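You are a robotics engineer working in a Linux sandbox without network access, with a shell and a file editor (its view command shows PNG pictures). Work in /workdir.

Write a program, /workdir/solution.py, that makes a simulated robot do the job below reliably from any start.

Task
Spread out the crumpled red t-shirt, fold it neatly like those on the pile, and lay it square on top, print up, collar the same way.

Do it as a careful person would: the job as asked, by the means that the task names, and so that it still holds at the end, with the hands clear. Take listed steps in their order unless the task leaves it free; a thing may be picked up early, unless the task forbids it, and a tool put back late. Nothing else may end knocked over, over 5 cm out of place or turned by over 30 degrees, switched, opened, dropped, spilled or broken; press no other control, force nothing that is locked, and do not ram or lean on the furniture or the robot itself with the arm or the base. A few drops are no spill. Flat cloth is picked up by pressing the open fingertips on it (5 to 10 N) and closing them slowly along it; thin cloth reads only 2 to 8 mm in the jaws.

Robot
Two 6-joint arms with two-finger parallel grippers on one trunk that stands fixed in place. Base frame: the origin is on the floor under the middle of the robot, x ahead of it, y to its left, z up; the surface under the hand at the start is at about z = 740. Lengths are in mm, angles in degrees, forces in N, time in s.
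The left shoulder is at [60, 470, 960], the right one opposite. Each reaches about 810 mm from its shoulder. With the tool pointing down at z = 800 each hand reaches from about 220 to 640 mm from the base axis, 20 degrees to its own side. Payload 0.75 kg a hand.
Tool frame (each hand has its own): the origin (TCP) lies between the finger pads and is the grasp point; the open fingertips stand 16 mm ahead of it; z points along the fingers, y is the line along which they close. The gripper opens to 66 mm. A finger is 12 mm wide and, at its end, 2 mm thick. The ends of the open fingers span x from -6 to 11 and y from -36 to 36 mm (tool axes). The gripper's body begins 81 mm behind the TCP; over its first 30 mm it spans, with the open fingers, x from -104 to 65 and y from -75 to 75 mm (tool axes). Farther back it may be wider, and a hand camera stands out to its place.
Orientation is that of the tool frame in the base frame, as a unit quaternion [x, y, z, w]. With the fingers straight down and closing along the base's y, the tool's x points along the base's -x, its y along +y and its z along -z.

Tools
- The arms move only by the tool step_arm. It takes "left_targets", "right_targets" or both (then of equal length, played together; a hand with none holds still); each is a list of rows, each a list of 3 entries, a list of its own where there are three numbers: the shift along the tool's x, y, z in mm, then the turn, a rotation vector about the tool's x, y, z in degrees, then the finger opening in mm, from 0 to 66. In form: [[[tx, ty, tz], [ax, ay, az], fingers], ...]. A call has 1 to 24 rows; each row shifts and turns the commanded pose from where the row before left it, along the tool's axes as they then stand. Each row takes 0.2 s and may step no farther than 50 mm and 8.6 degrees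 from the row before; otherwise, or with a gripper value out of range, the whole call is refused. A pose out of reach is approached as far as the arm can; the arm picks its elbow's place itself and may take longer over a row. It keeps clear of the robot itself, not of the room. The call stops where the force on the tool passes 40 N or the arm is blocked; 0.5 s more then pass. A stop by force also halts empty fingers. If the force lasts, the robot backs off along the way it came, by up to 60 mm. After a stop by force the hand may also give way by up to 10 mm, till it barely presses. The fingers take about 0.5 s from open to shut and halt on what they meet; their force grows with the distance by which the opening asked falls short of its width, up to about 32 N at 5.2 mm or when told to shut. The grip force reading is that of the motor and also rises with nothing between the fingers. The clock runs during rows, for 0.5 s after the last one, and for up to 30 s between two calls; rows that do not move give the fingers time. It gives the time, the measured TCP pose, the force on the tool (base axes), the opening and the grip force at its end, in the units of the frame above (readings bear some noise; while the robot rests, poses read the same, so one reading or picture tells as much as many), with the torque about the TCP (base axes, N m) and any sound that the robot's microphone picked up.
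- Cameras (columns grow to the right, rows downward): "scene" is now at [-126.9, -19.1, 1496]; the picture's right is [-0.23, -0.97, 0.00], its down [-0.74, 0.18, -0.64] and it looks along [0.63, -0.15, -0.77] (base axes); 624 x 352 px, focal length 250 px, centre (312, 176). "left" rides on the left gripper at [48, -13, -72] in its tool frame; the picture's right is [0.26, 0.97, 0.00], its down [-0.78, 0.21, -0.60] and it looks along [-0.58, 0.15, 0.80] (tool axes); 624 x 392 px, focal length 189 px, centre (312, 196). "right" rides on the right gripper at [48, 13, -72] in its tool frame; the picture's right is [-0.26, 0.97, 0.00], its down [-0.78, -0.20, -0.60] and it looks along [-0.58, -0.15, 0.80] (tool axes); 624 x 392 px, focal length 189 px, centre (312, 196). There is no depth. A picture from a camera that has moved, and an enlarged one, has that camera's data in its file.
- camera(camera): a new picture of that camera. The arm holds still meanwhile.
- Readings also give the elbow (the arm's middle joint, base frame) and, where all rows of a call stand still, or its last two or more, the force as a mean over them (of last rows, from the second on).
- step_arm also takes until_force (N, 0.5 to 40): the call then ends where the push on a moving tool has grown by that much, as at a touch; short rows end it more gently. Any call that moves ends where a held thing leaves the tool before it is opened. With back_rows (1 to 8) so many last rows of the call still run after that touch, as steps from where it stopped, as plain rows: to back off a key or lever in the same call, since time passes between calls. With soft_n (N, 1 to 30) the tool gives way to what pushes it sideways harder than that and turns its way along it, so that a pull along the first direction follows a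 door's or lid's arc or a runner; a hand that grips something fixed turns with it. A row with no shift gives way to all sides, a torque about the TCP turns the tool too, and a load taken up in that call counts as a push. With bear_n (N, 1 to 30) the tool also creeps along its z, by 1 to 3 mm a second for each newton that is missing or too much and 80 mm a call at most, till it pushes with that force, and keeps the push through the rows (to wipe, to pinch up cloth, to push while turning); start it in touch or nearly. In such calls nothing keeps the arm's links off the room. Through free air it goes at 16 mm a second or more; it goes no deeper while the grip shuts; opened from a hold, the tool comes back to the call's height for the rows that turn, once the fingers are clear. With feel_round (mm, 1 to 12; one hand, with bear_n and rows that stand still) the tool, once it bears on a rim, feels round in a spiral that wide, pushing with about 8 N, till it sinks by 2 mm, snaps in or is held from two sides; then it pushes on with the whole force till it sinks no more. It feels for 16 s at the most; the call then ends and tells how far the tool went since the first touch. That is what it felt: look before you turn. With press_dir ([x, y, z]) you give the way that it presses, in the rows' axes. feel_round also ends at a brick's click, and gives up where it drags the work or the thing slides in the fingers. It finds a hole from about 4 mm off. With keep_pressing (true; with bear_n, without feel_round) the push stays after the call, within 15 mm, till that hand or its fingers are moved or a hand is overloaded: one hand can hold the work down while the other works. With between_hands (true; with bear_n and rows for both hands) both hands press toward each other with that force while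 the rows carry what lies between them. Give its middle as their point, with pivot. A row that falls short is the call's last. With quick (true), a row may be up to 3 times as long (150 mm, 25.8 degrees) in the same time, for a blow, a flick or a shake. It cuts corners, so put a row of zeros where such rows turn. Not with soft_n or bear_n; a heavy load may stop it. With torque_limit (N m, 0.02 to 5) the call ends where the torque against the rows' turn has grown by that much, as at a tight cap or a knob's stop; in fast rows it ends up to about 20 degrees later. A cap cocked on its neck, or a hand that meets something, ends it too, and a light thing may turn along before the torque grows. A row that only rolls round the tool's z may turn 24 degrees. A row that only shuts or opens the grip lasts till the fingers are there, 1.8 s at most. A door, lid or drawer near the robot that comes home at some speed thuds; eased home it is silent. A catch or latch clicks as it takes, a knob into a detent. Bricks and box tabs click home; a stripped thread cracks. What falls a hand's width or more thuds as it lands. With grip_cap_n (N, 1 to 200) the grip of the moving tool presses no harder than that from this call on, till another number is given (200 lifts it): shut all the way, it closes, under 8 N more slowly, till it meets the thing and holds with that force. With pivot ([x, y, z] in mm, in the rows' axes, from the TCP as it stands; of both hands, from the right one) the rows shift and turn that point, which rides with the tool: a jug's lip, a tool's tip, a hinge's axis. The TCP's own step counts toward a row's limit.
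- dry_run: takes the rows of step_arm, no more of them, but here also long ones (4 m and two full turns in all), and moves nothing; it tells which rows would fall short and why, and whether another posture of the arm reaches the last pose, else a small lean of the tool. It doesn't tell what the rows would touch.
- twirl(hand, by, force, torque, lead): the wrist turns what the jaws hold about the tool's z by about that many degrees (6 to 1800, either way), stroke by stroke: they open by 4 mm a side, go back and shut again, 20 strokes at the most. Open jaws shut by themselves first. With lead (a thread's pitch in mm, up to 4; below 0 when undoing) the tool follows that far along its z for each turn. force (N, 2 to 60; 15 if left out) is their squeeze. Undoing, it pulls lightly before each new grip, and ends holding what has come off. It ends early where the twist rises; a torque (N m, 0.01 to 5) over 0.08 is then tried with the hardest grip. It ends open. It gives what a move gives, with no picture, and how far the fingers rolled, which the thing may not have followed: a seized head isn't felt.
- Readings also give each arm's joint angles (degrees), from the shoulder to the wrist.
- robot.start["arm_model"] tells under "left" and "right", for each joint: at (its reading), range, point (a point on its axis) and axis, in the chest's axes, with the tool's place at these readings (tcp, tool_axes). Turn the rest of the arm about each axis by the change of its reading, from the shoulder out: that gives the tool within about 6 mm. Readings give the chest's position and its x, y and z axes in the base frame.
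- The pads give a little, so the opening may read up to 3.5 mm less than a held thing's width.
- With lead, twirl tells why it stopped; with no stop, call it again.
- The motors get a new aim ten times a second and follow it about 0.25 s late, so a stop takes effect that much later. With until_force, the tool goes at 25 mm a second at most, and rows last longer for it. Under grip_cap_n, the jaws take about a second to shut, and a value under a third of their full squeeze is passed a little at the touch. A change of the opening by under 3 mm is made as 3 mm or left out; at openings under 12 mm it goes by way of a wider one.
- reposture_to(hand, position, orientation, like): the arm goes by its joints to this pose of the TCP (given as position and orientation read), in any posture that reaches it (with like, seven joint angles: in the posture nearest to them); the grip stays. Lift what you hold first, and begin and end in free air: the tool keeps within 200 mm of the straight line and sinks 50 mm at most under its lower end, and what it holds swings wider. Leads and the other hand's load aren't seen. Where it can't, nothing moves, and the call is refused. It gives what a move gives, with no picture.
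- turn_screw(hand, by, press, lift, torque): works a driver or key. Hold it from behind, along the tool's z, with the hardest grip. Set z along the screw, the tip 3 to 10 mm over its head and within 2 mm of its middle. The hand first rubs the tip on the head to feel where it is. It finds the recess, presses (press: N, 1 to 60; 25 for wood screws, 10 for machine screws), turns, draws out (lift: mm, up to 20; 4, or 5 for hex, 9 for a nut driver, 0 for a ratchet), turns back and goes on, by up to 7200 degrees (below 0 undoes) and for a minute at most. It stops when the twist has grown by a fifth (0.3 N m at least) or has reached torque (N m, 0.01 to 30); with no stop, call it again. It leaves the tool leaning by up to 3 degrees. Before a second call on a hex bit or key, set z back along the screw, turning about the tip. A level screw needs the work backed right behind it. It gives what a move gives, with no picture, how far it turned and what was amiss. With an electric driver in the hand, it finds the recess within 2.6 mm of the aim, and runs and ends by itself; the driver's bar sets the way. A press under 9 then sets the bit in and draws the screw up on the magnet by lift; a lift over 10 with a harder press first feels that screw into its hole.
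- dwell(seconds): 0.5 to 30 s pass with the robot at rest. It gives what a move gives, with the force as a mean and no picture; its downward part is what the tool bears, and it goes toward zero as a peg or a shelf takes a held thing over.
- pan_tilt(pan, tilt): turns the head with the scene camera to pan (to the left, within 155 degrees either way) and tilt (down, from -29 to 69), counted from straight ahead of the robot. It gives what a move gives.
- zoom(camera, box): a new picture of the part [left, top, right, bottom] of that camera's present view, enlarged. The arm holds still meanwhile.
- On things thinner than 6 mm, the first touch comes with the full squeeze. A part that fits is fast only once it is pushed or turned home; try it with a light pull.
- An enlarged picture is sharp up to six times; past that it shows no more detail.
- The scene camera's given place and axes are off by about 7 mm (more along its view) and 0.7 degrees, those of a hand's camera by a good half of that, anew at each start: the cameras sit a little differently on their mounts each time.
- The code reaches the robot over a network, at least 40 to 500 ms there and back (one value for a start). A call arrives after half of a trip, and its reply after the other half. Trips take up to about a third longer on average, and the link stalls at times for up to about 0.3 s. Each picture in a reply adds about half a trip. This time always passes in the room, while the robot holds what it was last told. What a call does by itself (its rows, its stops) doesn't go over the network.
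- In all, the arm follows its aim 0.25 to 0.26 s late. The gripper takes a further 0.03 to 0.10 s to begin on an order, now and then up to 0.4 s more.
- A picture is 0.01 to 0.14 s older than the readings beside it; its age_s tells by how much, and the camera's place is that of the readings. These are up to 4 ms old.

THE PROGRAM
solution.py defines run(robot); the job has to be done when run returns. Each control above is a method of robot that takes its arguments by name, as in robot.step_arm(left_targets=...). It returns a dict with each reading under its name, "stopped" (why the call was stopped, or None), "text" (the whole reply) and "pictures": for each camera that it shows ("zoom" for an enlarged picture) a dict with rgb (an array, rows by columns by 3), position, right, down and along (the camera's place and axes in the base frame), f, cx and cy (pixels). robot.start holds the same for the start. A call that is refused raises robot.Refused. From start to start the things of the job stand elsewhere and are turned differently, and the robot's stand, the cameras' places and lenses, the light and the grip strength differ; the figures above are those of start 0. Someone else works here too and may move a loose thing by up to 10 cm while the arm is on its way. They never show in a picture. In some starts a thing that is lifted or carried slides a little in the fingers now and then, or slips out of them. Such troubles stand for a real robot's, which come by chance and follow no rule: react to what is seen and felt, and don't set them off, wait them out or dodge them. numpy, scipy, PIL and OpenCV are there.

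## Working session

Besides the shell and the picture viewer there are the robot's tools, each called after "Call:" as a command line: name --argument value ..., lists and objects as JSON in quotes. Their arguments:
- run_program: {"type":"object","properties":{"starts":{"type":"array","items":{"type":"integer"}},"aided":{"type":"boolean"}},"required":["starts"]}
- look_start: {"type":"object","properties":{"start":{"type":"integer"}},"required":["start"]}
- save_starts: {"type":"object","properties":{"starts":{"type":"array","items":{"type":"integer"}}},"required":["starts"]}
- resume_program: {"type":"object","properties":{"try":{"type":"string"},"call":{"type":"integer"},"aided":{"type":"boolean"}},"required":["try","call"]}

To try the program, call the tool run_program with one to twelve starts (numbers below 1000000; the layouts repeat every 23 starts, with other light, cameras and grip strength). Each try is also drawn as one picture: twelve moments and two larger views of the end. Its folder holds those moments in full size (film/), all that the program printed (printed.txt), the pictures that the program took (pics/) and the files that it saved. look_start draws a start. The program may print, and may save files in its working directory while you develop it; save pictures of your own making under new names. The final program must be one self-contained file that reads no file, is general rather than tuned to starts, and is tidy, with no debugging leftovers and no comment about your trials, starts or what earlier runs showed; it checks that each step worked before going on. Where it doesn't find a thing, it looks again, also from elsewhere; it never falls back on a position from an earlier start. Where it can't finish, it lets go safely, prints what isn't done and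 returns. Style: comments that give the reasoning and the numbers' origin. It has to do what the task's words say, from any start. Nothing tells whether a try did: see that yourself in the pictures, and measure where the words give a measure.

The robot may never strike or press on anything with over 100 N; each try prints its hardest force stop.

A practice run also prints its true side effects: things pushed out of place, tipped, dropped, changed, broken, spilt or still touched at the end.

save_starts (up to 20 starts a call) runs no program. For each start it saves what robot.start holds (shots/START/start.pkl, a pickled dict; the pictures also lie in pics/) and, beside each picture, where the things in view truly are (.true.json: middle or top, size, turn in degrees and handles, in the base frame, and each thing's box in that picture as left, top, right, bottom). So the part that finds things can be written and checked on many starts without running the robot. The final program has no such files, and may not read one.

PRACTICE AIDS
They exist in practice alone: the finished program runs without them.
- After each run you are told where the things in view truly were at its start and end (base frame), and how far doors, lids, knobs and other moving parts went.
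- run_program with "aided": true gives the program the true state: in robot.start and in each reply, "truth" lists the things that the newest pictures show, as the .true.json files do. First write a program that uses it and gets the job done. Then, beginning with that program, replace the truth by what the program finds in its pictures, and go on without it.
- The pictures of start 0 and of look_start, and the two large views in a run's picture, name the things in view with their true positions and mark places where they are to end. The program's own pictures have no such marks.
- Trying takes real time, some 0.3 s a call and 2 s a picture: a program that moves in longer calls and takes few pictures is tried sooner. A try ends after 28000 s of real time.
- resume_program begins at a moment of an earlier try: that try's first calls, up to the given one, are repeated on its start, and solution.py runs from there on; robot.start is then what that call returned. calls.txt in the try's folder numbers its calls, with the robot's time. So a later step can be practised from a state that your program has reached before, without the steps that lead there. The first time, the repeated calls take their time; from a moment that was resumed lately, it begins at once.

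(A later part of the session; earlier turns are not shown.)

Call:
run_program --starts '[0]' --aided true

```text
start 0: the program ran to its end; ended at 12 s after 8 calls; force stops 0; side effects: none; picture: runs/004_start0/film.png
truly, at the start (base frame, mm): small red t-shirt middle [394.0, 42.0, 753.0], its own corners (two of the hem, then the upper outer ends) [[438.0, 176.0, 757.0], [318.0, 35.0, 741.0], [571.0, 74.0, 744.0], [424.0, 3.0, 756.0]], the middle of its top edge [422.0, 15.0, 750.0], 35% lying open; folded green t-shirt middle [370.0, -381.0, 792.0], turned -90.0 degrees; folded cream t-shirt middle [378.0, -375.0, 771.0], turned -89.0 degrees; folded green t-shirt middle [370.0, -383.0, 750.0], turned -91.0 degrees
truly, at the end (base frame, mm): small red t-shirt middle [394.0, 42.0, 753.0], its own corners (two of the hem, then the upper outer ends) [[438.0, 176.0, 757.0], [318.0, 35.0, 741.0], [571.0, 74.0, 744.0], [424.0, 3.0, 756.0]], the middle of its top edge [422.0, 15.0, 750.0], 35% lying open; folded green t-shirt middle [370.0, -381.0, 792.0], turned -90.0 degrees; folded cream t-shirt middle [378.0, -375.0, 771.0], turned -89.0 degrees; folded green t-shirt middle [370.0, -383.0, 750.0], turned -91.0 degrees
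en': 0.35, 'neck': [422.0, 15.0, 750.0]}, {'name': 'folded green t-shirt', 'centre': [370.0, -381.0, 792.0], 'size': [189.0, 229.0, 21.0], 'yaw': -90.0, 'tilt': 0, 'foot_top_z': [782.0, 802.0]}, {'name': 'folded cream t-shirt', 'centre': [378.0, -375.0, 771.0], 'size': [189.0, 229.0, 21.0], 'yaw': -89.0, 'tilt': 0, 'foot_top_z': [758.0, 783.0]}, {'name': 'folded green t-shirt', 'centre': [370.0, -383.0, 750.0], 'size': [189.0, 229.0, 21.0], 'yaw': -91.0, 'tilt': 0, 'foot_top_z': [738.0, 762.0]}]
[99, 38, 499, 318] 1.26 times; it has an f, cx and cy of its own {'position': array([-1.2680e+02,  1.0000e-01,  1.4932e+03]), 'right': array([ 0.0017, -1.    ,  0.    ]), 'down': array([-0.7874, -0.0014, -0.6165]), 'along': array([ 0.6165,  0.0011, -0.7874]), 'f': 314.3, 'cx': 328.3, 'cy': 173.5, 'age_s': 0.039, 'rgb': (352, 624, 3)} 0.6702640056610107
[{'name': 'small red t-shirt', 'centre': [394.0, 42.0, 753.0], 'corners': [[571.0, 74.0, 744.0], [324.0, 209.0, 746.0], [296.0, -65.0, 763.0], [538.0, -5.0, 743.0]], 'top_z': 788.0, 'own_corners': [[438.0, 176.0, 757.0], [318.0, 35.0, 741.0], [571.0, 74.0, 744.0], [424.0, 3.0, 756.0]], 'lies_open': 0.35, 'neck': [422.0, 15.0, 750.0]}, {'name': 'folded green t-shirt', 'centre': [370.0, -381.0, 792.0], 'size': [189.0, 229.0, 21.0], 'yaw': -90.0, 'tilt': 0, 'foot_top_z': [782.0, 802.0]}, {'name': 'folded cream t-shirt', 'centre': [378.0, -375.0, 771.0], 'size': [189.0, 229.0, 21.0], 'yaw': -89.0, 'tilt': 0, 'foot_top_z': [758.0, 783.0]}, {'name': 'folded green t-shirt', 'centre': [370.0, -383.0, 750.0], 'size': [189.0, 229.0, 21.0], 'yaw': -91.0, 'tilt': 0, 'foot_top_z': [738.0, 762.0]}]
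clock: 12.0
left_position: [249.7, 522.1, 1046.3]
left_orientation: [-0.002, 1.0, -0.01, -0.004]
left_contact_force: [3.9, 0.4, 2.1]
left_mean force: [5.47, 0.91, 1.28]
left_wrist_torque: [0.07, -0.05, 0.01]
left_finger_gap: 66.0
left_grip_force: 0.1
left_joint angles: [-16.3, -30.5, 0.0, 121.0, 1.0, 90.2, -16.1]
left_elbow: [-37.0, 441.9, 1248.7]
right_position: [247.9, -559.8, 1047.6]
right_orientation: [0.001, 1.0, 0.009, 0.003]
right_contact_force: [-2.1, 2.3, -2.0]
right_mean force: [-3.01, 2.12, -3.22]
right_wrist_torque: [-0.15, -0.12, -0.04]
right_finger_gap: 66.0
right_grip_force: 0.0
right_joint angles: [-26.6, -28.6, 0.0, 119.5, 1.1, 89.2, -26.6]
right_elbow: [-21.9, -428.8, 1251.9]
chest position: [0.1, 0.1, 960.0]
chest axes: [[1.0, 0.0, 0.0], [0.0, 1.0, 0.0], [0.0, 0.0, 1.0]]
head pan, tilt: [0.1, 51.9] 3.6325957775115967
```

```bash
cd /workdir; ls -R runs/004_start0; cat runs/004_start0/calls.txt; cut -c1-330 runs/004_start0/printed.txt | grep -v "^\[{" | head -90
```

```text
runs/004_start0:
calls.txt
film
film.png
pics
printed.txt
solution.py

runs/004_start0/film:
00_0s.png
01_0s.png
02_5s.png
03_5s.png
04_5s.png
05_5s.png
06_12s.png
07_12s.png
08_12s.png
09_12s.png
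10_12s.png
11_12s.png

runs/004_start0/pics:
000_left.json
000_left.png
000_right.json
000_right.png
000_scene.json
000_scene.png
004_scene.json
004_scene.png
005_zoom.json
005_zoom.png
006_zoom.json
006_zoom.png
007_zoom.json
007_zoom.png
1 1.3 s pan_tilt
2 4.0 s step_arm
3 5.0 s step_arm
4 5.2 s camera
5 5.5 s zoom
6 5.8 s zoom
7 6.1 s zoom
8 12.0 s dwell
/workdir/runs/004_start0
dict_keys(['stopped', 'text', 'clock', 'left_position', 'left_orientation', 'left_contact_force', 'left_wrist_torque', 'left_finger_gap', 'left_grip_force', 'left_joint angles', 'left_elbow', 'right_position', 'right_orientation', 'right_contact_force', 'right_wrist_torque', 'right_finger_gap', 'right_grip_force', 'right_joint a
left_position: [330.7, 126.0, 1048.7]
left_orientation: [0.001, 1.0, 0.004, -0.004]
left_contact_force: [0.7, -1.5, 1.2]
left_wrist_torque: [0.15, 0.08, -0.02]
left_finger_gap: 66.0
left_grip_force: 0.0
left_joint angles: [51.7, 16.1, 0.0, 70.7, 0.1, 93.9, 51.7]
left_elbow: [147.1, 360.0, 1231.9]
right_position: [329.5, -129.9, 1028.8]
right_orientation: [0.0, 1.0, -0.005, -0.004]
right_contact_force: [-2.4, -0.9, -1.5]
right_wrist_torque: [0.18, -0.14, 0.02]
right_finger_gap: 66.0
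right_grip_force: 0.0
right_joint angles: [51.6, 15.3, 0.0, 75.6, 0.0, 89.8, 51.5]
right_elbow: [145.0, -363.0, 1234.0]
chest position: [0.1, 0.1, 960.0]
chest axes: [[1.0, 0.0, 0.0], [0.0, 1.0, 0.0], [0.0, 0.0, 1.0]]
head pan, tilt: [0.1, 51.9] [] 1.2225303649902344
clock: 4.0
left_position: [250.9, 522.2, 1047.1]
left_orientation: [-0.002, 1.0, -0.01, -0.003]
left_contact_force: [7.4, 0.9, 2.8]
left_wrist_torque: [0.09, -0.16, 0.01]
left_finger_gap: 66.0
left_grip_force: 0.0
left_joint angles: [-16.2, -30.3, 0.0, 120.8, 0.9, 90.2, -16.1]
left_elbow: [-36.1, 442.2, 1248.9]
right_position: [248.0, -557.7, 1045.4]
right_orientation: [-0.001, 1.0, 0.009, 0.003]
right_contact_force: [-3.7, 1.8, -5.3]
right_wrist_torque: [-0.15, -0.17, 0.01]
right_finger_gap: 66.0
right_grip_force: 0.0
right_joint angles: [-25.9, -28.7, 0.0, 120.0, 1.0, 88.9, -26.1]
right_elbow: [-22.8, -430.0, 1252.0]
left joints allow a turn about the tool's z of: [150.0, -190.0]
right joints allow a turn about the tool's z of: [200.0, -140.0]
chest position: [0.1, 0.1, 960.0]
chest axes: [[1.0, 0.0, 0.0], [0.0, 1.0, 0.0], [0.0, 0.0, 1.0]]
head pan, tilt: [0.1, 51.9] [] 2.853523015975952
clock: 5.0
left_position: [250.7, 522.2, 1046.9]
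left_orientation: [-0.002, 1.0, -0.01, -0.003]
left_contact_force: [6.4, 0.7, 1.9]
left_mean force: [6.64, 0.91, 2.66]
left_wrist_torque: [0.09, -0.08, 0.04]
left_finger_gap: 66.0
left_grip_force: 0.1
left_joint angles: [-16.2, -30.3, 0.0, 120.8, 0.9, 90.2, -16.1]
left_elbow: [-36.1, 442.2, 1248.9]
right_position: [247.5, -559.4, 1046.2]
right_orientation: [0.001, 1.0, 0.009, 0.002]
right_contact_force: [-4.0, 2.6, -5.3]
right_mean force: [-3.8, 2.71, -4.81]
right_wrist_torque: [-0.14, -0.15, -0.01]
right_finger_gap: 66.0
right_grip_force: 0.1
right_joint angles: [-26.6, -28.7, 0.0, 119.8, 1.1, 89.1, -26.6]
right_elbow: [-21.9, -428.8, 1251.9]
left joints allow a turn about the tool's z of: [150.0, -190.0]
right joints allow a turn about the tool's z of: [200.0, -140.0]
chest position: [0.1, 0.1, 960.0]
chest axes: [[1.0, 0.0, 0.0], [0.0, 1.0, 0.0], [0.0, 0.0, 1.0]]
head pan, tilt: [0.1, 51.9] [] 0.6396236419677734
taken ['scene'] 0.9320375919342041
[225, 136, 365, 234] 3.59 times; it has an f, cx and cy of its own {'position': array([-1.2680e+02,  1.0000e-01,  1.4932e+03]), 'right': array([ 0.0017, -1.    ,  0.    ]), 'down': array([-0.7874, -0.0014, -0.6165]), 'along': array([ 0.6165,  0.0011, -0.7874]), 'f': 898.0, 'cx': 373.1, 'cy': 143.7, 'age_s': 0.044, 'rgb': (352, 6
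[364, 144, 484, 228] 4.19 times; it has an f, cx and cy of its own {'position': array([-1.2680e+02,  1.0000e-01,  1.4932e+03]), 'right': array([ 0.0017, -1.    ,  0.    ]), 'down': array([-0.7874, -0.0014, -0.6165]), 'along': array([ 0.6165,  0.0011, -0.7874]), 'f': 1047.7, 'cx': -157.3, 'cy': 134.1, 'age_s': 0.02, 'rgb': (352, 
[99, 38, 499, 318] 1.26 times; it has an f, cx and cy of its own {'position': array([-1.2680e+02,  1.0000e-01,  1.4932e+03]), 'right': array([ 0.0017, -1.    ,  0.    ]), 'down': array([-0.7874, -0.0014, -0.6165]), 'along': array([ 0.6165,  0.0011, -0.7874]), 'f': 314.3, 'cx': 328.3, 'cy': 173.5, 'age_s': 0.039, 'rgb': (352, 624
clock: 12.0
left_position: [249.7, 522.1, 1046.3]
left_orientation: [-0.002, 1.0, -0.01, -0.004]
left_contact_force: [3.9, 0.4, 2.1]
left_mean force: [5.47, 0.91, 1.28]
left_wrist_torque: [0.07, -0.05, 0.01]
left_finger_gap: 66.0
left_grip_force: 0.1
left_joint angles: [-16.3, -30.5, 0.0, 121.0, 1.0, 90.2, -16.1]
left_elbow: [-37.0, 441.9, 1248.7]
right_position: [247.9, -559.8, 1047.6]
right_orientation: [0.001, 1.0, 0.009, 0.003]
right_contact_force: [-2.1, 2.3, -2.0]
right_mean force: [-3.01, 2.12, -3.22]
right_wrist_torque: [-0.15, -0.12, -0.04]
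right_finger_gap: 66.0
right_grip_force: 0.0
right_joint angles: [-26.6, -28.6, 0.0, 119.5, 1.1, 89.2, -26.6]
right_elbow: [-21.9, -428.8, 1251.9]
```

View /workdir/runs/004_start0/film.png

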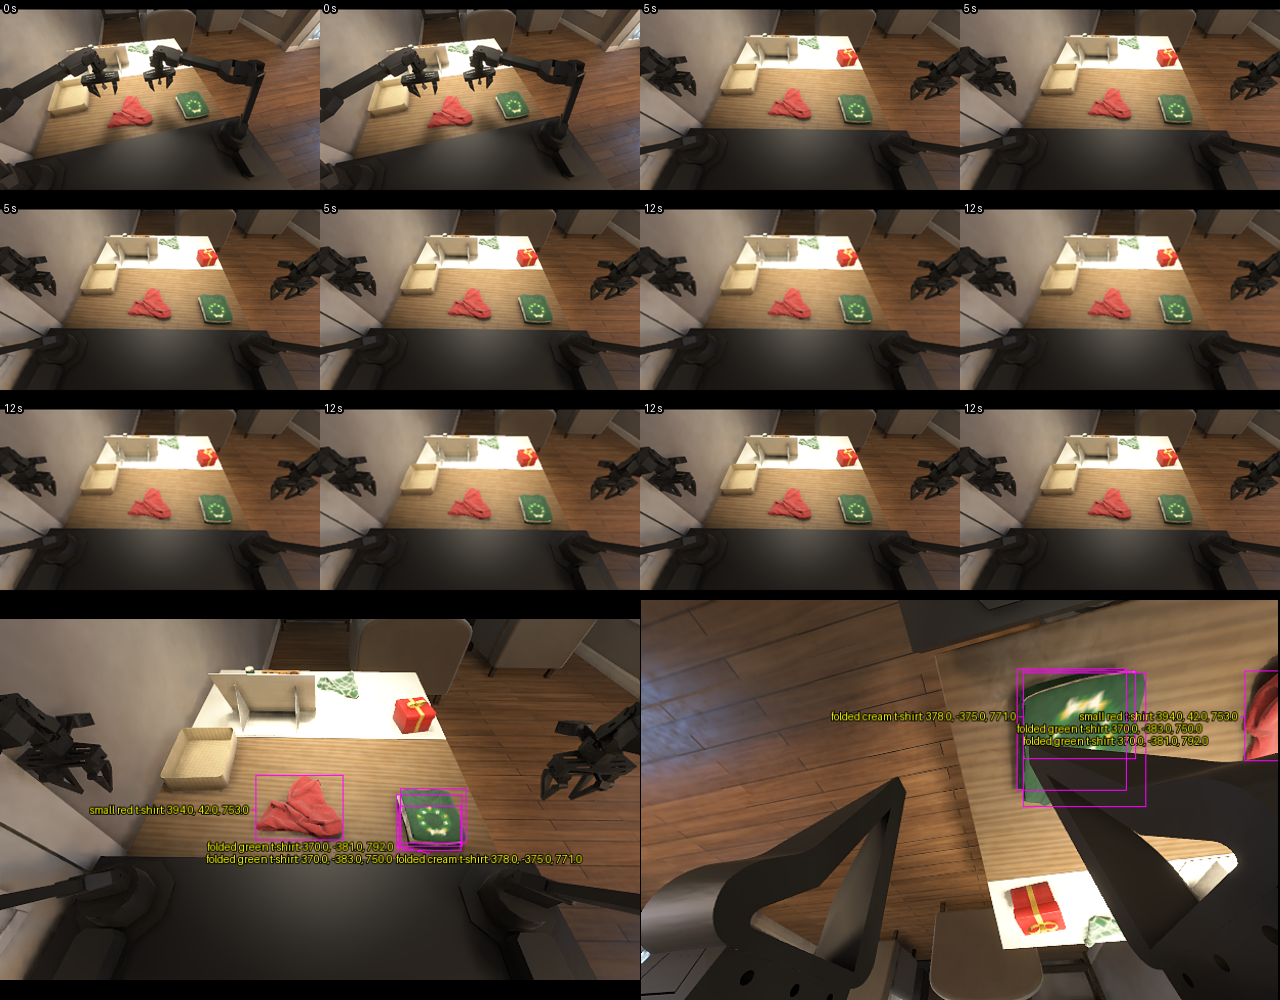

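```bash
cd /workdir; python3 -c "
import cv2,numpy as np
d='runs/004_start0/pics/'
a=[cv2.imread(d+n) for n in ['004_scene.png','005_zoom.png','006_zoom.png','007_zoom.png']]
cv2.imwrite('view/a.png',np.vstack([np.hstack(a[:2]),np.hstack(a[2:])]))"
```

```text
(no output)
```

View /workdir/view/a.png

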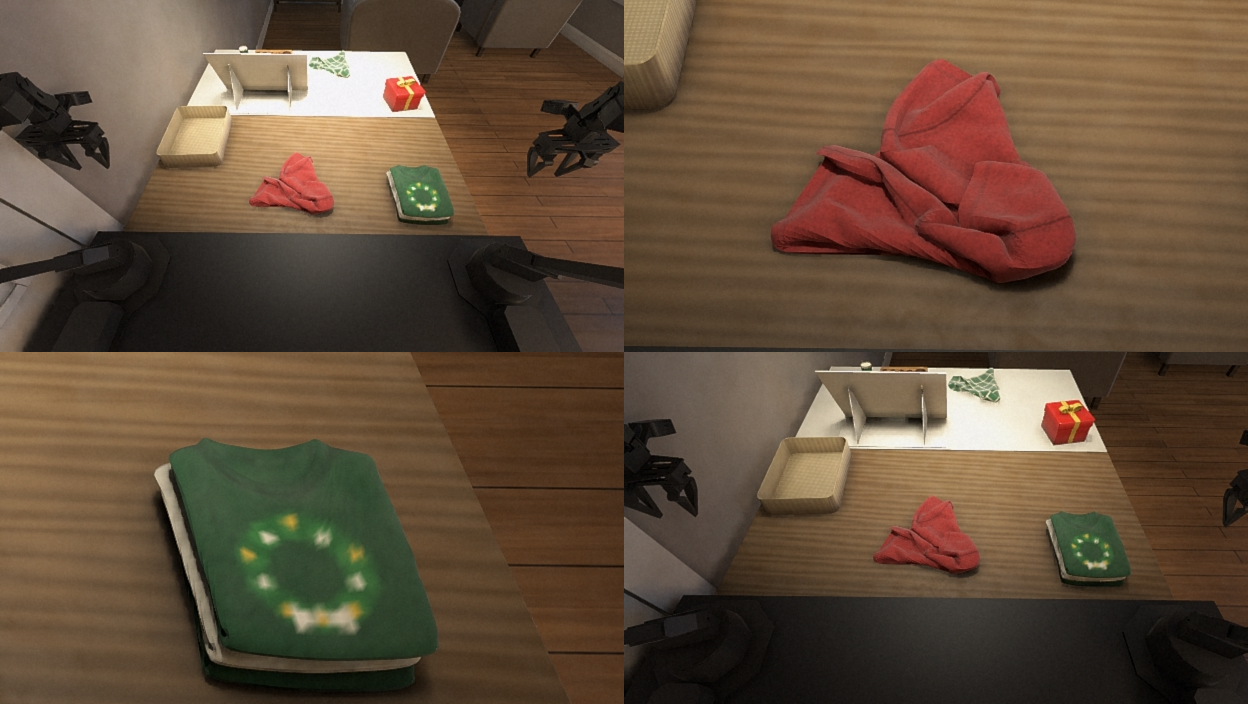

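```bash
cd /workdir; cat > tools/lib.py <<'E'
import json, numpy as np, cv2, glob, os
def load(path):
    path=path.replace('.png','').replace('.json','')
    j=json.load(open(path+'.json')); p={k:(np.array(v) if isinstance(v,list) else v) for k,v in j.items()}
    p['rgb']=cv2.imread(path+'.png')[...,::-1].copy(); return p
def proj(p,P):
    d=np.asarray(P,float)-p['position']; w=d@p['along']
    return np.stack([p['cx']+p['f']*(d@p['right'])/w,p['cy']+p['f']*(d@p['down'])/w],-1)
def back(p,uv,z):
    uv=np.asarray(uv,float); r=p['along']+((uv[...,0:1]-p['cx'])*p['right']+(uv[...,1:2]-p['cy'])*p['down'])/p['f']
    return p['position']+r*((z-p['position'][2])/r[...,2:3])
def ortho(p,x0,x1,y0,y1,z=742,s=1.0):
    X,Y=np.meshgrid(np.arange(x1,x0,-s),np.arange(y1,y0,-s),indexing='ij')
    uv=proj(p,np.stack([X,Y,np.full_like(X,z)],-1)).astype(np.float32)-0.5
    return cv2.remap(p['rgb'],uv[...,0],uv[...,1],cv2.INTER_CUBIC)
def grid(ims,cols,scale=1.0):
    h=max(i.shape[0] for i in ims); w=max(i.shape[1] for i in ims)
    ims=[np.pad(i,((0,h-i.shape[0]),(0,w-i.shape[1]),(0,0))) for i in ims]
    while len(ims)%cols: ims.append(np.zeros_like(ims[0]))
    g=np.vstack([np.hstack(ims[r:r+cols]) for r in range(0,len(ims),cols)])
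    return cv2.resize(g,None,fx=scale,fy=scale,interpolation=cv2.INTER_AREA) if scale!=1 else g
def save(name,im): cv2.imwrite('/workdir/view/'+name+'.png',np.ascontiguousarray(im[...,::-1]))
E
cat > tools/sheet.py <<'E'
import sys; sys.path.insert(0,'/workdir/tools')
from lib import *
# usage: sheet.py runprefix [pattern] [cols] [scale] [from] [to]
d=sorted(glob.glob(f'/workdir/runs/{sys.argv[1]}*'))[0]
pat=sys.argv[2] if len(sys.argv)>2 else '*'
cols=int(sys.argv[3]) if len(sys.argv)>3 else 3
sc=float(sys.argv[4]) if len(sys.argv)>4 else 0.8
fs=[f for f in sorted(glob.glob(f'{d}/pics/{pat}.png')) if not os.path.basename(f).startswith('000')]
if len(sys.argv)>5: fs=[f for f in fs if int(sys.argv[5])<=int(os.path.basename(f).split('_')[0])<=int(sys.argv[6])]
ims=[]
for f in fs:
    im=cv2.imread(f)[...,::-1].copy(); cv2.putText(im,os.path.basename(f)[:-4],(4,18),0,0.6,(255,255,0),2); ims.append(im)
save('a',grid(ims,cols,sc)); print(len(ims))
E
python3 -c "
import sys; sys.path.insert(0,'tools')
from lib import *
import pickle
for i,px,py in ((20,470,-281),(7,470,-331),(14,470,-331)):
    p=pickle.load(open(f'shots/{i}/start.pkl','rb'))['pictures']['scene']
    o=ortho(p,0,1300,-800,1000,740,3)
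    for x in range(0,1300,100): cv2.line(o,(0,(1300-x)//3),(600,(1300-x)//3),(0,255,255),1) if x%500==0 else cv2.line(o,(0,(1300-x)//3),(10,(1300-x)//3),(0,255,255),1)
    if i==20: a=[]
    a.append(o)
p=pickle.load(open(f'shots/20/start.pkl','rb'))['pictures']['scene']
print(back(p,[[114,274],[487,293],[170,160],[430,163]],740))
p=load('runs/004_start0/pics/004_scene')
print(back(p,[[97,232],[524,237]],740))
for z in (780,800,820,840): print(back(p,[[97,232],[524,237]],z))
print(back(p,[[126,228],[489,230],[436,118],[180,113]],740))
"

```

```text
[[ 275.3043406   669.12547332  740.        ]
 [ 279.92311542 -506.99345763  740.        ]
 [ 891.53822148  789.3376441   740.        ]
 [ 940.7029286  -530.28536633  740.        ]]
[[ 230.19669505  700.6371352   740.        ]
 [ 215.18733155 -680.34858334  740.        ]]
[[ 211.23776276  663.43388851  780.        ]
 [ 197.02549769 -644.21217424  780.        ]]
[[ 201.75829661  644.83226516  800.        ]
 [ 187.94458076 -626.14396969  800.        ]]
[[ 192.27883046  626.23064182  820.        ]
 [ 178.86366384 -608.07576514  820.        ]]
[[ 182.79936432  607.62901847  840.        ]
 [ 169.78274691 -590.00756059  840.        ]]
[[ 244.56825624  612.78062733  740.        ]
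 [ 239.44428138 -578.52880547  740.        ]
 [ 808.33539384 -578.00401544  740.        ]
 [ 843.27048114  631.04517288  740.        ]]
```

```bash
cd /workdir; mkdir -p exp; cat > exp/base.py <<'E'
import numpy as np, time, os, cv2, pickle
from scipy.spatial.transform import Rotation as Rot
TABLE=740.
SH={'left':np.array([60.,470,960]),'right':np.array([60.,-470,960])}
DOWN = Rot.from_quat([0,1,0,0])
def ori(yaw,lean=0):
    "fingers down, closing across the heading yaw, leaning toward the heading"
    return Rot.from_euler('z',yaw,degrees=True)*Rot.from_euler('y',-lean,degrees=True)*DOWN
def heading(h,p):
    d=np.asarray(p)[:2]-SH[h][:2]; return np.degrees(np.arctan2(d[1],d[0]))
def proj(p,P):
    d=np.asarray(P,float)-p['position']; w=d@p['along']
    return np.stack([p['cx']+p['f']*(d@p['right'])/w,p['cy']+p['f']*(d@p['down'])/w],-1)
def back(p,uv,z):
    uv=np.asarray(uv,float); r=p['along']+((uv[...,0:1]-p['cx'])*p['right']+(uv[...,1:2]-p['cy'])*p['down'])/p['f']
    return p['position']+r*((z-p['position'][2])/r[...,2:3])
class Bot:
    def __init__(s,robot):
        s.robot=robot; s.r=robot.start; s.g={h:(66 if s.r[h+'_finger_gap']>60 else 0 if s.r[h+'_grip_force']>5 else s.r[h+'_finger_gap']) for h in SH}; s.t=time.time(); s.n=0; s.view=None; s.truth=robot.start.get('truth')
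    def pos(s,h): return np.array(s.r[h+'_position'],float)
    def rot(s,h): return Rot.from_quat(s.r[h+'_orientation'])
    def log(s,what,hs):
        r=s.r; s.n+=1
        print(f"{s.n} t={r['clock']} real={time.time()-s.t:.1f} {what}",*[f"| {h[0]} {r[h+'_position']} F{r[h+'_contact_force']} gap {r[h+'_finger_gap']} grip {r[h+'_grip_force']}" for h in hs], r['stopped'] or ''); s.t=time.time()
        extra=[l for l in r['text'].split('\n') if not l.startswith(('left_','right_','chest','head','clock','left joints','right joints'))]
        if extra: print('    ',extra)
    def step(s,rows,what='',**kw):
        n=max(len(v) for v in rows.values())
        for h in rows:
            rows[h]=rows[h]+[[[0,0,0],[0,0,0],rows[h][-1][2]]]*(n-len(rows[h])); s.g[h]=rows[h][-1][2]
        for i in range(0,n,24):
            s.r=s.robot.step_arm(**{h+'_targets':v[i:i+24] for h,v in rows.items()},**kw); s.log(what,rows)
            if s.r['stopped']: break
        return s.r
    def path(s,*ways,step=45,astep=8,what='',**kw):
        "each way: {hand:(p,R or None[,g])}"
        hs=sorted({h for w in ways for h in w if h in SH}); rows={h:[] for h in hs}
        cur={h:(s.pos(h),s.rot(h),s.g[h]) for h in hs}
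        for w in ways:
            tgt={}
            for h in hs:
                t=tuple(w.get(h,()))+(None,)*3
                tgt[h]=tuple(c if v is None else v for v,c in zip(t[:3],cur[h]))
            st=w.get('step',step)
            n=int(max([w.get('n',1)]+[np.ceil(np.linalg.norm(np.array(tgt[h][0])-cur[h][0])/st) for h in hs]+[np.ceil(np.degrees((cur[h][1].inv()*tgt[h][1]).magnitude())/astep) for h in hs]))
            for h in hs:
                d=np.array(tgt[h][0],float)-cur[h][0]; R=cur[h][1]; rv=(R.inv()*tgt[h][1]).as_rotvec(degrees=True)/n
                for i in range(n):
                    rows[h].append([R.inv().apply(d/n).tolist(),rv.tolist(),float(tgt[h][2])]); R=R*Rot.from_rotvec(rv,degrees=True)
                cur[h]=(np.array(tgt[h][0],float),tgt[h][1],tgt[h][2])
        return s.step(rows,what,**kw)
    def still(s,h,gaps,**kw):
        return s.step({h:[[[0,0,0],[0,0,0],float(g)] for g in gaps]},'still',**kw)
    def cam(s,c='scene'):
        r=s.robot.camera(camera=c); s.n+=1; p=r['pictures'][c]; s.tr(r)
        if c=='scene': s.view=p
        return p
    def tr(s,r):
        for t in r.get('truth') or []:
            if 'own_corners' in t: s.shirt=t; print('   pic',s.n,'truth',t['own_corners'],'neck',t['neck'],'open',t['lies_open'],'top',t['top_z'])
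    def zoom(s,lo,hi):
        if s.view is None: s.cam()
        P=np.array([[x,y,z] for x in (lo[0],hi[0]) for y in (lo[1],hi[1]) for z in (lo[2],hi[2])],float); u=proj(s.view,P)
        a=np.clip(u.min(0),0,[623,351]); b=np.clip(u.max(0),1,[624,352])
        r=s.robot.zoom(camera='scene',box=[int(a[0]),int(a[1]),int(b[0]),int(b[1])]); s.n+=1; s.tr(r); return r['pictures']['zoom']
    def park(s,*hs):
        s.path({h:([250,SH[h][1]*1.1,1050],ori(0),66) for h in hs},what='park')
    def pinch(s,h,xy,R,gap=40,bear=7):
        s.path({h:([xy[0],xy[1],TABLE+80],R,gap)},what='above')
        s.path({h:([xy[0],xy[1],TABLE+35],R,gap)},what='near')
        s.path({h:([xy[0],xy[1],TABLE-5],R,gap)},step=5,until_force=6,what='touch')
        s.still(h,[gap]*3+list(np.linspace(gap,0,8))+[0]*2,bear_n=bear,press_dir=s.rot(h).inv().apply([0,0,-1]).tolist())
E
cat > exp/e1.py <<'E'
def run(robot):
    b=Bot(robot)
    b.r=robot.pan_tilt(pan=0,tilt=45); b.n+=1
    b.park('left','right')
    b.cam()
    p=[335,190]
    R=ori(heading('left',p))
    b.pinch('left',p,R)
    b.cam('left'); b.zoom([300,100,740],[450,280,850])
    b.path({'left':([335,190,850],R)},what='lift'); b.cam('left')
    b.path({'left':([430,130,1100],ori(-40,40))},{'left':([450,100,1330],ori(-40,80))},what='lift')
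    b.cam(); b.zoom([450,-150,740],[450,350,1350])
    b.r=robot.dwell(seconds=3); b.log('dwell',['left']); b.zoom([450,-150,740],[450,350,1350])
E
cat exp/base.py exp/e1.py > solution.py
```

```text
(no output)
```

Call:
run_program --starts '[0]' --aided true

```text
start 0: the program ran to its end; ended at 25 s after 16 calls; force stops 0; side effects: holiday tee is still touched; picture: runs/005_start0/film.png
truly, at the start (base frame, mm): small red t-shirt middle [394.0, 42.0, 753.0], its own corners (two of the hem, then the upper outer ends) [[438.0, 176.0, 757.0], [318.0, 35.0, 741.0], [571.0, 74.0, 744.0], [424.0, 3.0, 756.0]], the middle of its top edge [422.0, 15.0, 750.0], 35% lying open; folded green t-shirt middle [370.0, -381.0, 792.0], turned -90.0 degrees; folded cream t-shirt middle [378.0, -375.0, 771.0], turned -89.0 degrees; folded green t-shirt middle [370.0, -383.0, 750.0], turned -91.0 degrees
truly, at the end (base frame, mm): small red t-shirt middle [476.0, 82.0, 1168.0], its own corners (two of the hem, then the upper outer ends) [[508.0, 138.0, 1305.0], [425.0, 99.0, 1238.0], [473.0, 143.0, 998.0], [485.0, 64.0, 1024.0]], the middle of its top edge [478.0, 110.0, 1002.0], 10% lying open; folded green t-shirt middle [370.0, -381.0, 792.0], turned -90.0 degrees; folded cream t-shirt middle [378.0, -375.0, 771.0], turned -89.0 degrees; folded green t-shirt middle [370.0, -383.0, 750.0], turned -91.0 degrees
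2 t=3.8 real=5.9 park | l [251.7, 516.5, 1047.4] F[7.2, 1.6, 2.6] gap 66.0 grip 0.0 | r [253.2, -516.5, 1047.4] F[5.9, -1.3, 2.1] gap 66.0 grip 0.0 
   pic 3 truth [[438.0, 176.0, 757.0], [318.0, 35.0, 741.0], [571.0, 74.0, 744.0], [424.0, 3.0, 756.0]] neck [422.0, 15.0, 750.0] open 0.35 top 788.0
4 t=6.9 real=5.1 above | l [334.7, 196.0, 822.8] F[-4.5, 5.6, 2.3] gap 40.0 grip 0.0 
5 t=8.0 real=3.7 near | l [336.7, 188.5, 776.4] F[-2.6, 4.5, 2.6] gap 40.0 grip 0.1 
6 t=10.0 real=24.1 touch | l [336.8, 185.6, 758.5] F[0.0, -1.9, 3.0] gap 40.0 grip 0.0 stopped in row 6 (left hand): the force on the tool changed by as much as was asked; the commanded pose now lies on the row's line, as far along as the tool got
     ["stopped in row 6 (left hand): the force on the tool changed by as much as was asked; the commanded pose now lies on the row's line, as far along as the tool got"]
7 t=14.9 real=73.4 still | l [339.0, 184.5, 758.3] F[-4.2, 4.6, 9.9] gap 5.2 grip 31.6 
   pic 8 truth [[443.0, 180.0, 758.0], [318.0, 44.0, 741.0], [572.0, 74.0, 743.0], [423.0, 5.0, 755.0]] neck [422.0, 17.0, 750.0] open 0.33 top 787.0
   pic 9 truth [[443.0, 180.0, 758.0], [318.0, 44.0, 741.0], [572.0, 74.0, 743.0], [423.0, 5.0, 755.0]] neck [422.0, 17.0, 750.0] open 0.33 top 787.0
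10 t=16.9 real=37.5 lift | l [329.0, 195.3, 828.9] F[0.2, -0.4, -4.6] gap 5.2 grip 31.8 
   pic 11 truth [[417.0, 207.0, 785.0], [304.0, 79.0, 742.0], [559.0, 108.0, 742.0], [410.0, 39.0, 755.0]] neck [409.0, 51.0, 750.0] open 0.31 top 834.0
12 t=20.6 real=59.5 lift | l [443.8, 107.4, 1339.6] F[-4.8, 3.8, -5.7] gap 5.2 grip 32.2 
   pic 13 truth [[508.0, 138.0, 1304.0], [425.0, 101.0, 1236.0], [476.0, 138.0, 996.0], [488.0, 71.0, 1023.0]] neck [480.0, 117.0, 1002.0] open 0.1 top 1366.0
   pic 14 truth [[507.0, 137.0, 1304.0], [422.0, 97.0, 1237.0], [464.0, 149.0, 998.0], [478.0, 61.0, 1023.0]] neck [470.0, 107.0, 1001.0] open 0.1 top 1366.0
15 t=25.0 real=63.1 dwell | l [443.2, 106.4, 1342.6] F[-3.0, 2.2, -3.4] gap 5.2 grip 32.2 
   pic 16 truth [[508.0, 138.0, 1305.0], [424.0, 99.0, 1238.0], [473.0, 143.0, 998.0], [485.0, 64.0, 1024.0]] neck [477.0, 111.0, 1002.0] open 0.1 top 1367.0
```

```bash
cd /workdir; python3 tools/sheet.py 005 '*' 3 1
```

```text
7
```

View /workdir/view/a.png

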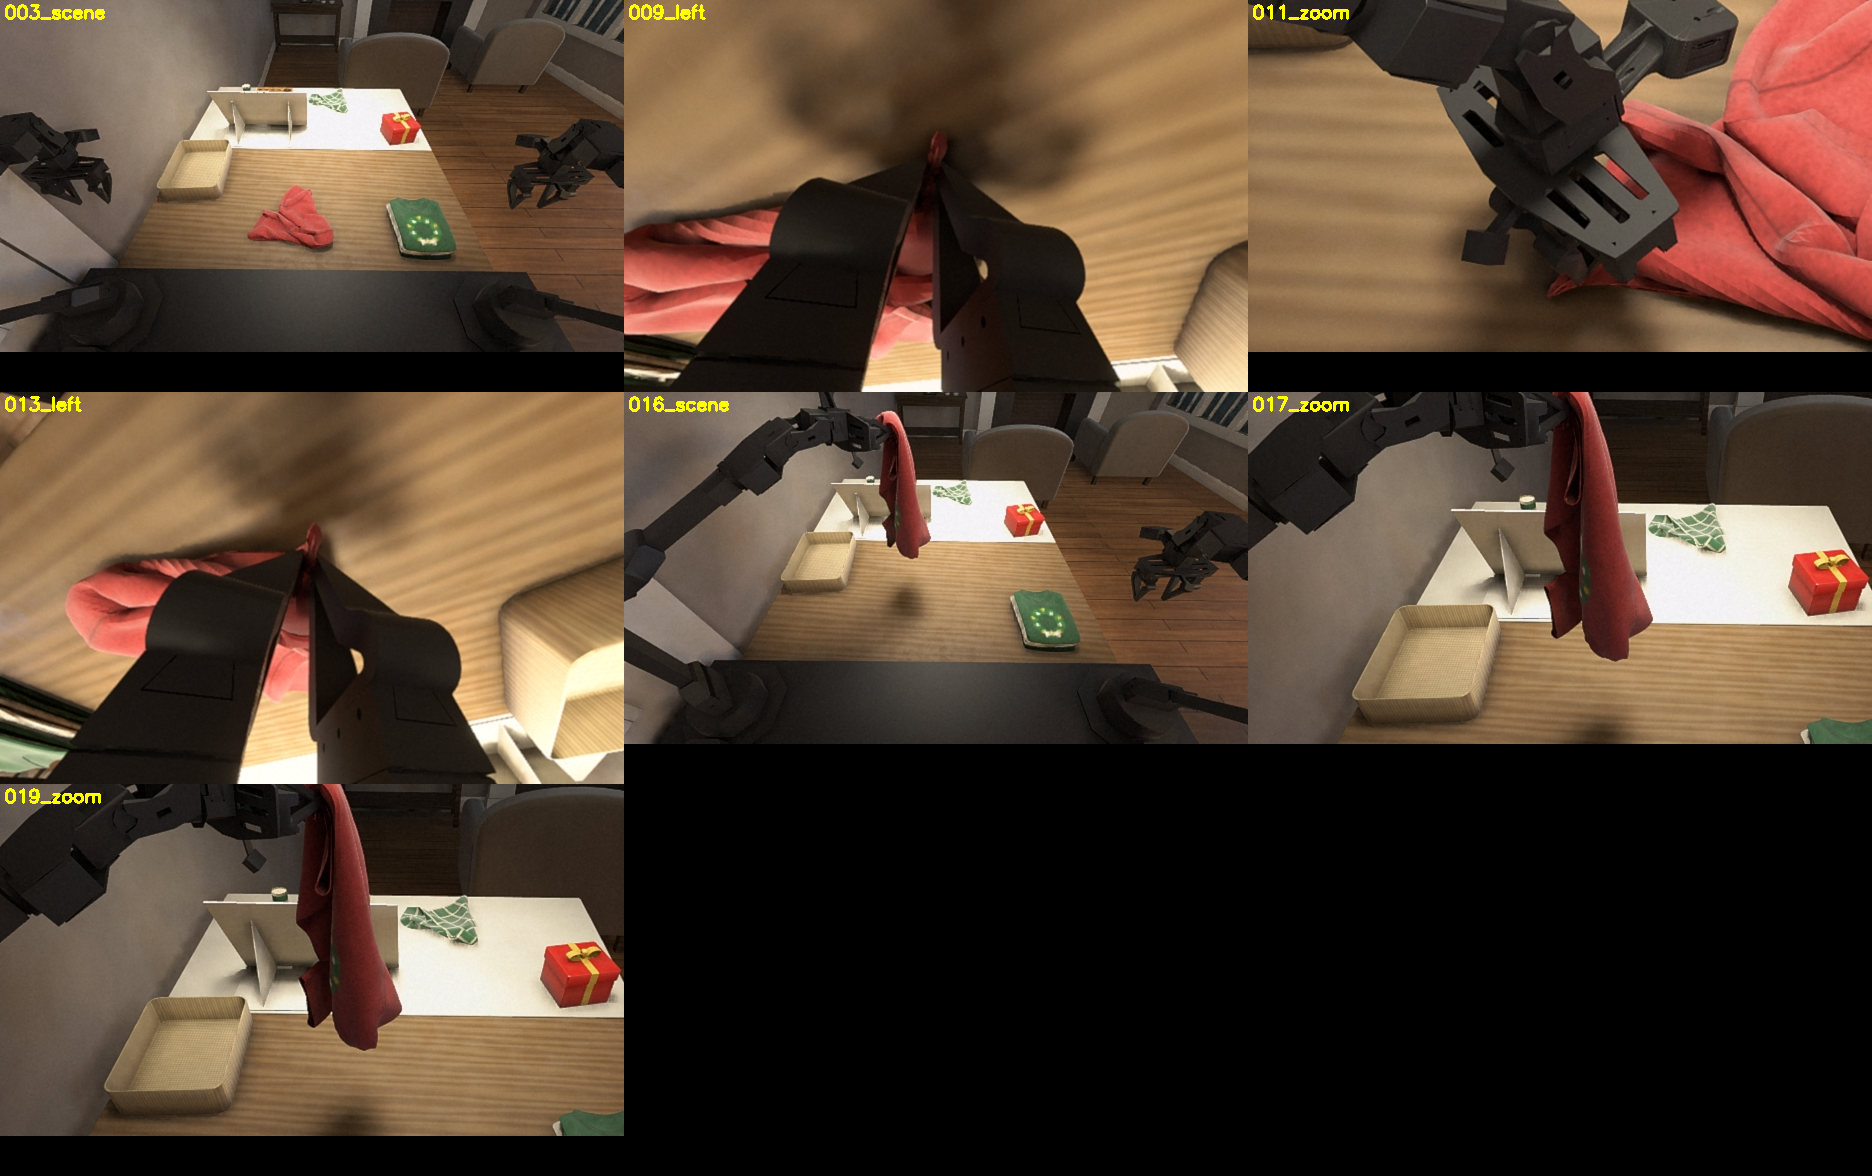

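```bash
cd /workdir
cat > exp/e2.py <<'E'
def lean_for(h,p,z=760):
    r=np.linalg.norm(np.asarray(p)[:2]-SH[h][:2])
    return float(np.degrees(np.arcsin(np.clip((r-550)/200,0,.85))))
def run(robot):
    b=Bot(robot); b.tr(robot.start); T=b.shirt
    mode={394:0,411:1,389:2}[int(T['centre'][0])]
    b.r=robot.pan_tilt(pan=0,tilt=42); b.n+=1
    b.park('left','right')
    b.cam()
    c=np.array(T['centre'][:2]); oc=np.array(T['own_corners'])
    k=(0,2,0)[mode]
    p=oc[k,:2]; p=p+12*(c-p)/np.linalg.norm(c-p)
    R=ori(heading('left',p),lean_for('left',p))
    b.path({'left':([p[0],p[1],TABLE+70],R,35)},what='above'); b.cam('left')
    b.path({'left':([p[0],p[1],TABLE+10],R,35)},step=30,what='down')
    b.still('left',[35,35,25,15,5,0,0],bear_n=6,press_dir=R.inv().apply([0,0,-1]).tolist())
    b.path({'left':([420,130,1000],ori(-40,20))},{'left':([400,100,1290],ori(-45,45))},what='lift')
    b.cam(); b.zoom([400,-100,760],[400,300,1300])
    if mode==2:
        b.path({'left':([380,-50,1180],ori(-55,45))},{'left':([420,330,800],ori(-30,10))},what='lay')
        b.path({'left':(None,None,40),'n':3},{'left':([250,520,1050],ori(0),66)},what='park')
        b.zoom([250,-250,740],[650,400,760])
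        for i in range(3):
            b.r=robot.dwell(seconds=1); b.log('dwell',['left'])
    else:
        b.path({'right':([330,-200,950],ori(45,60))},what='look'); b.cam('right'); b.zoom([400,-100,760],[400,300,1300])
E
cat exp/base.py exp/e2.py > solution.py
```

```text
(no output)
```

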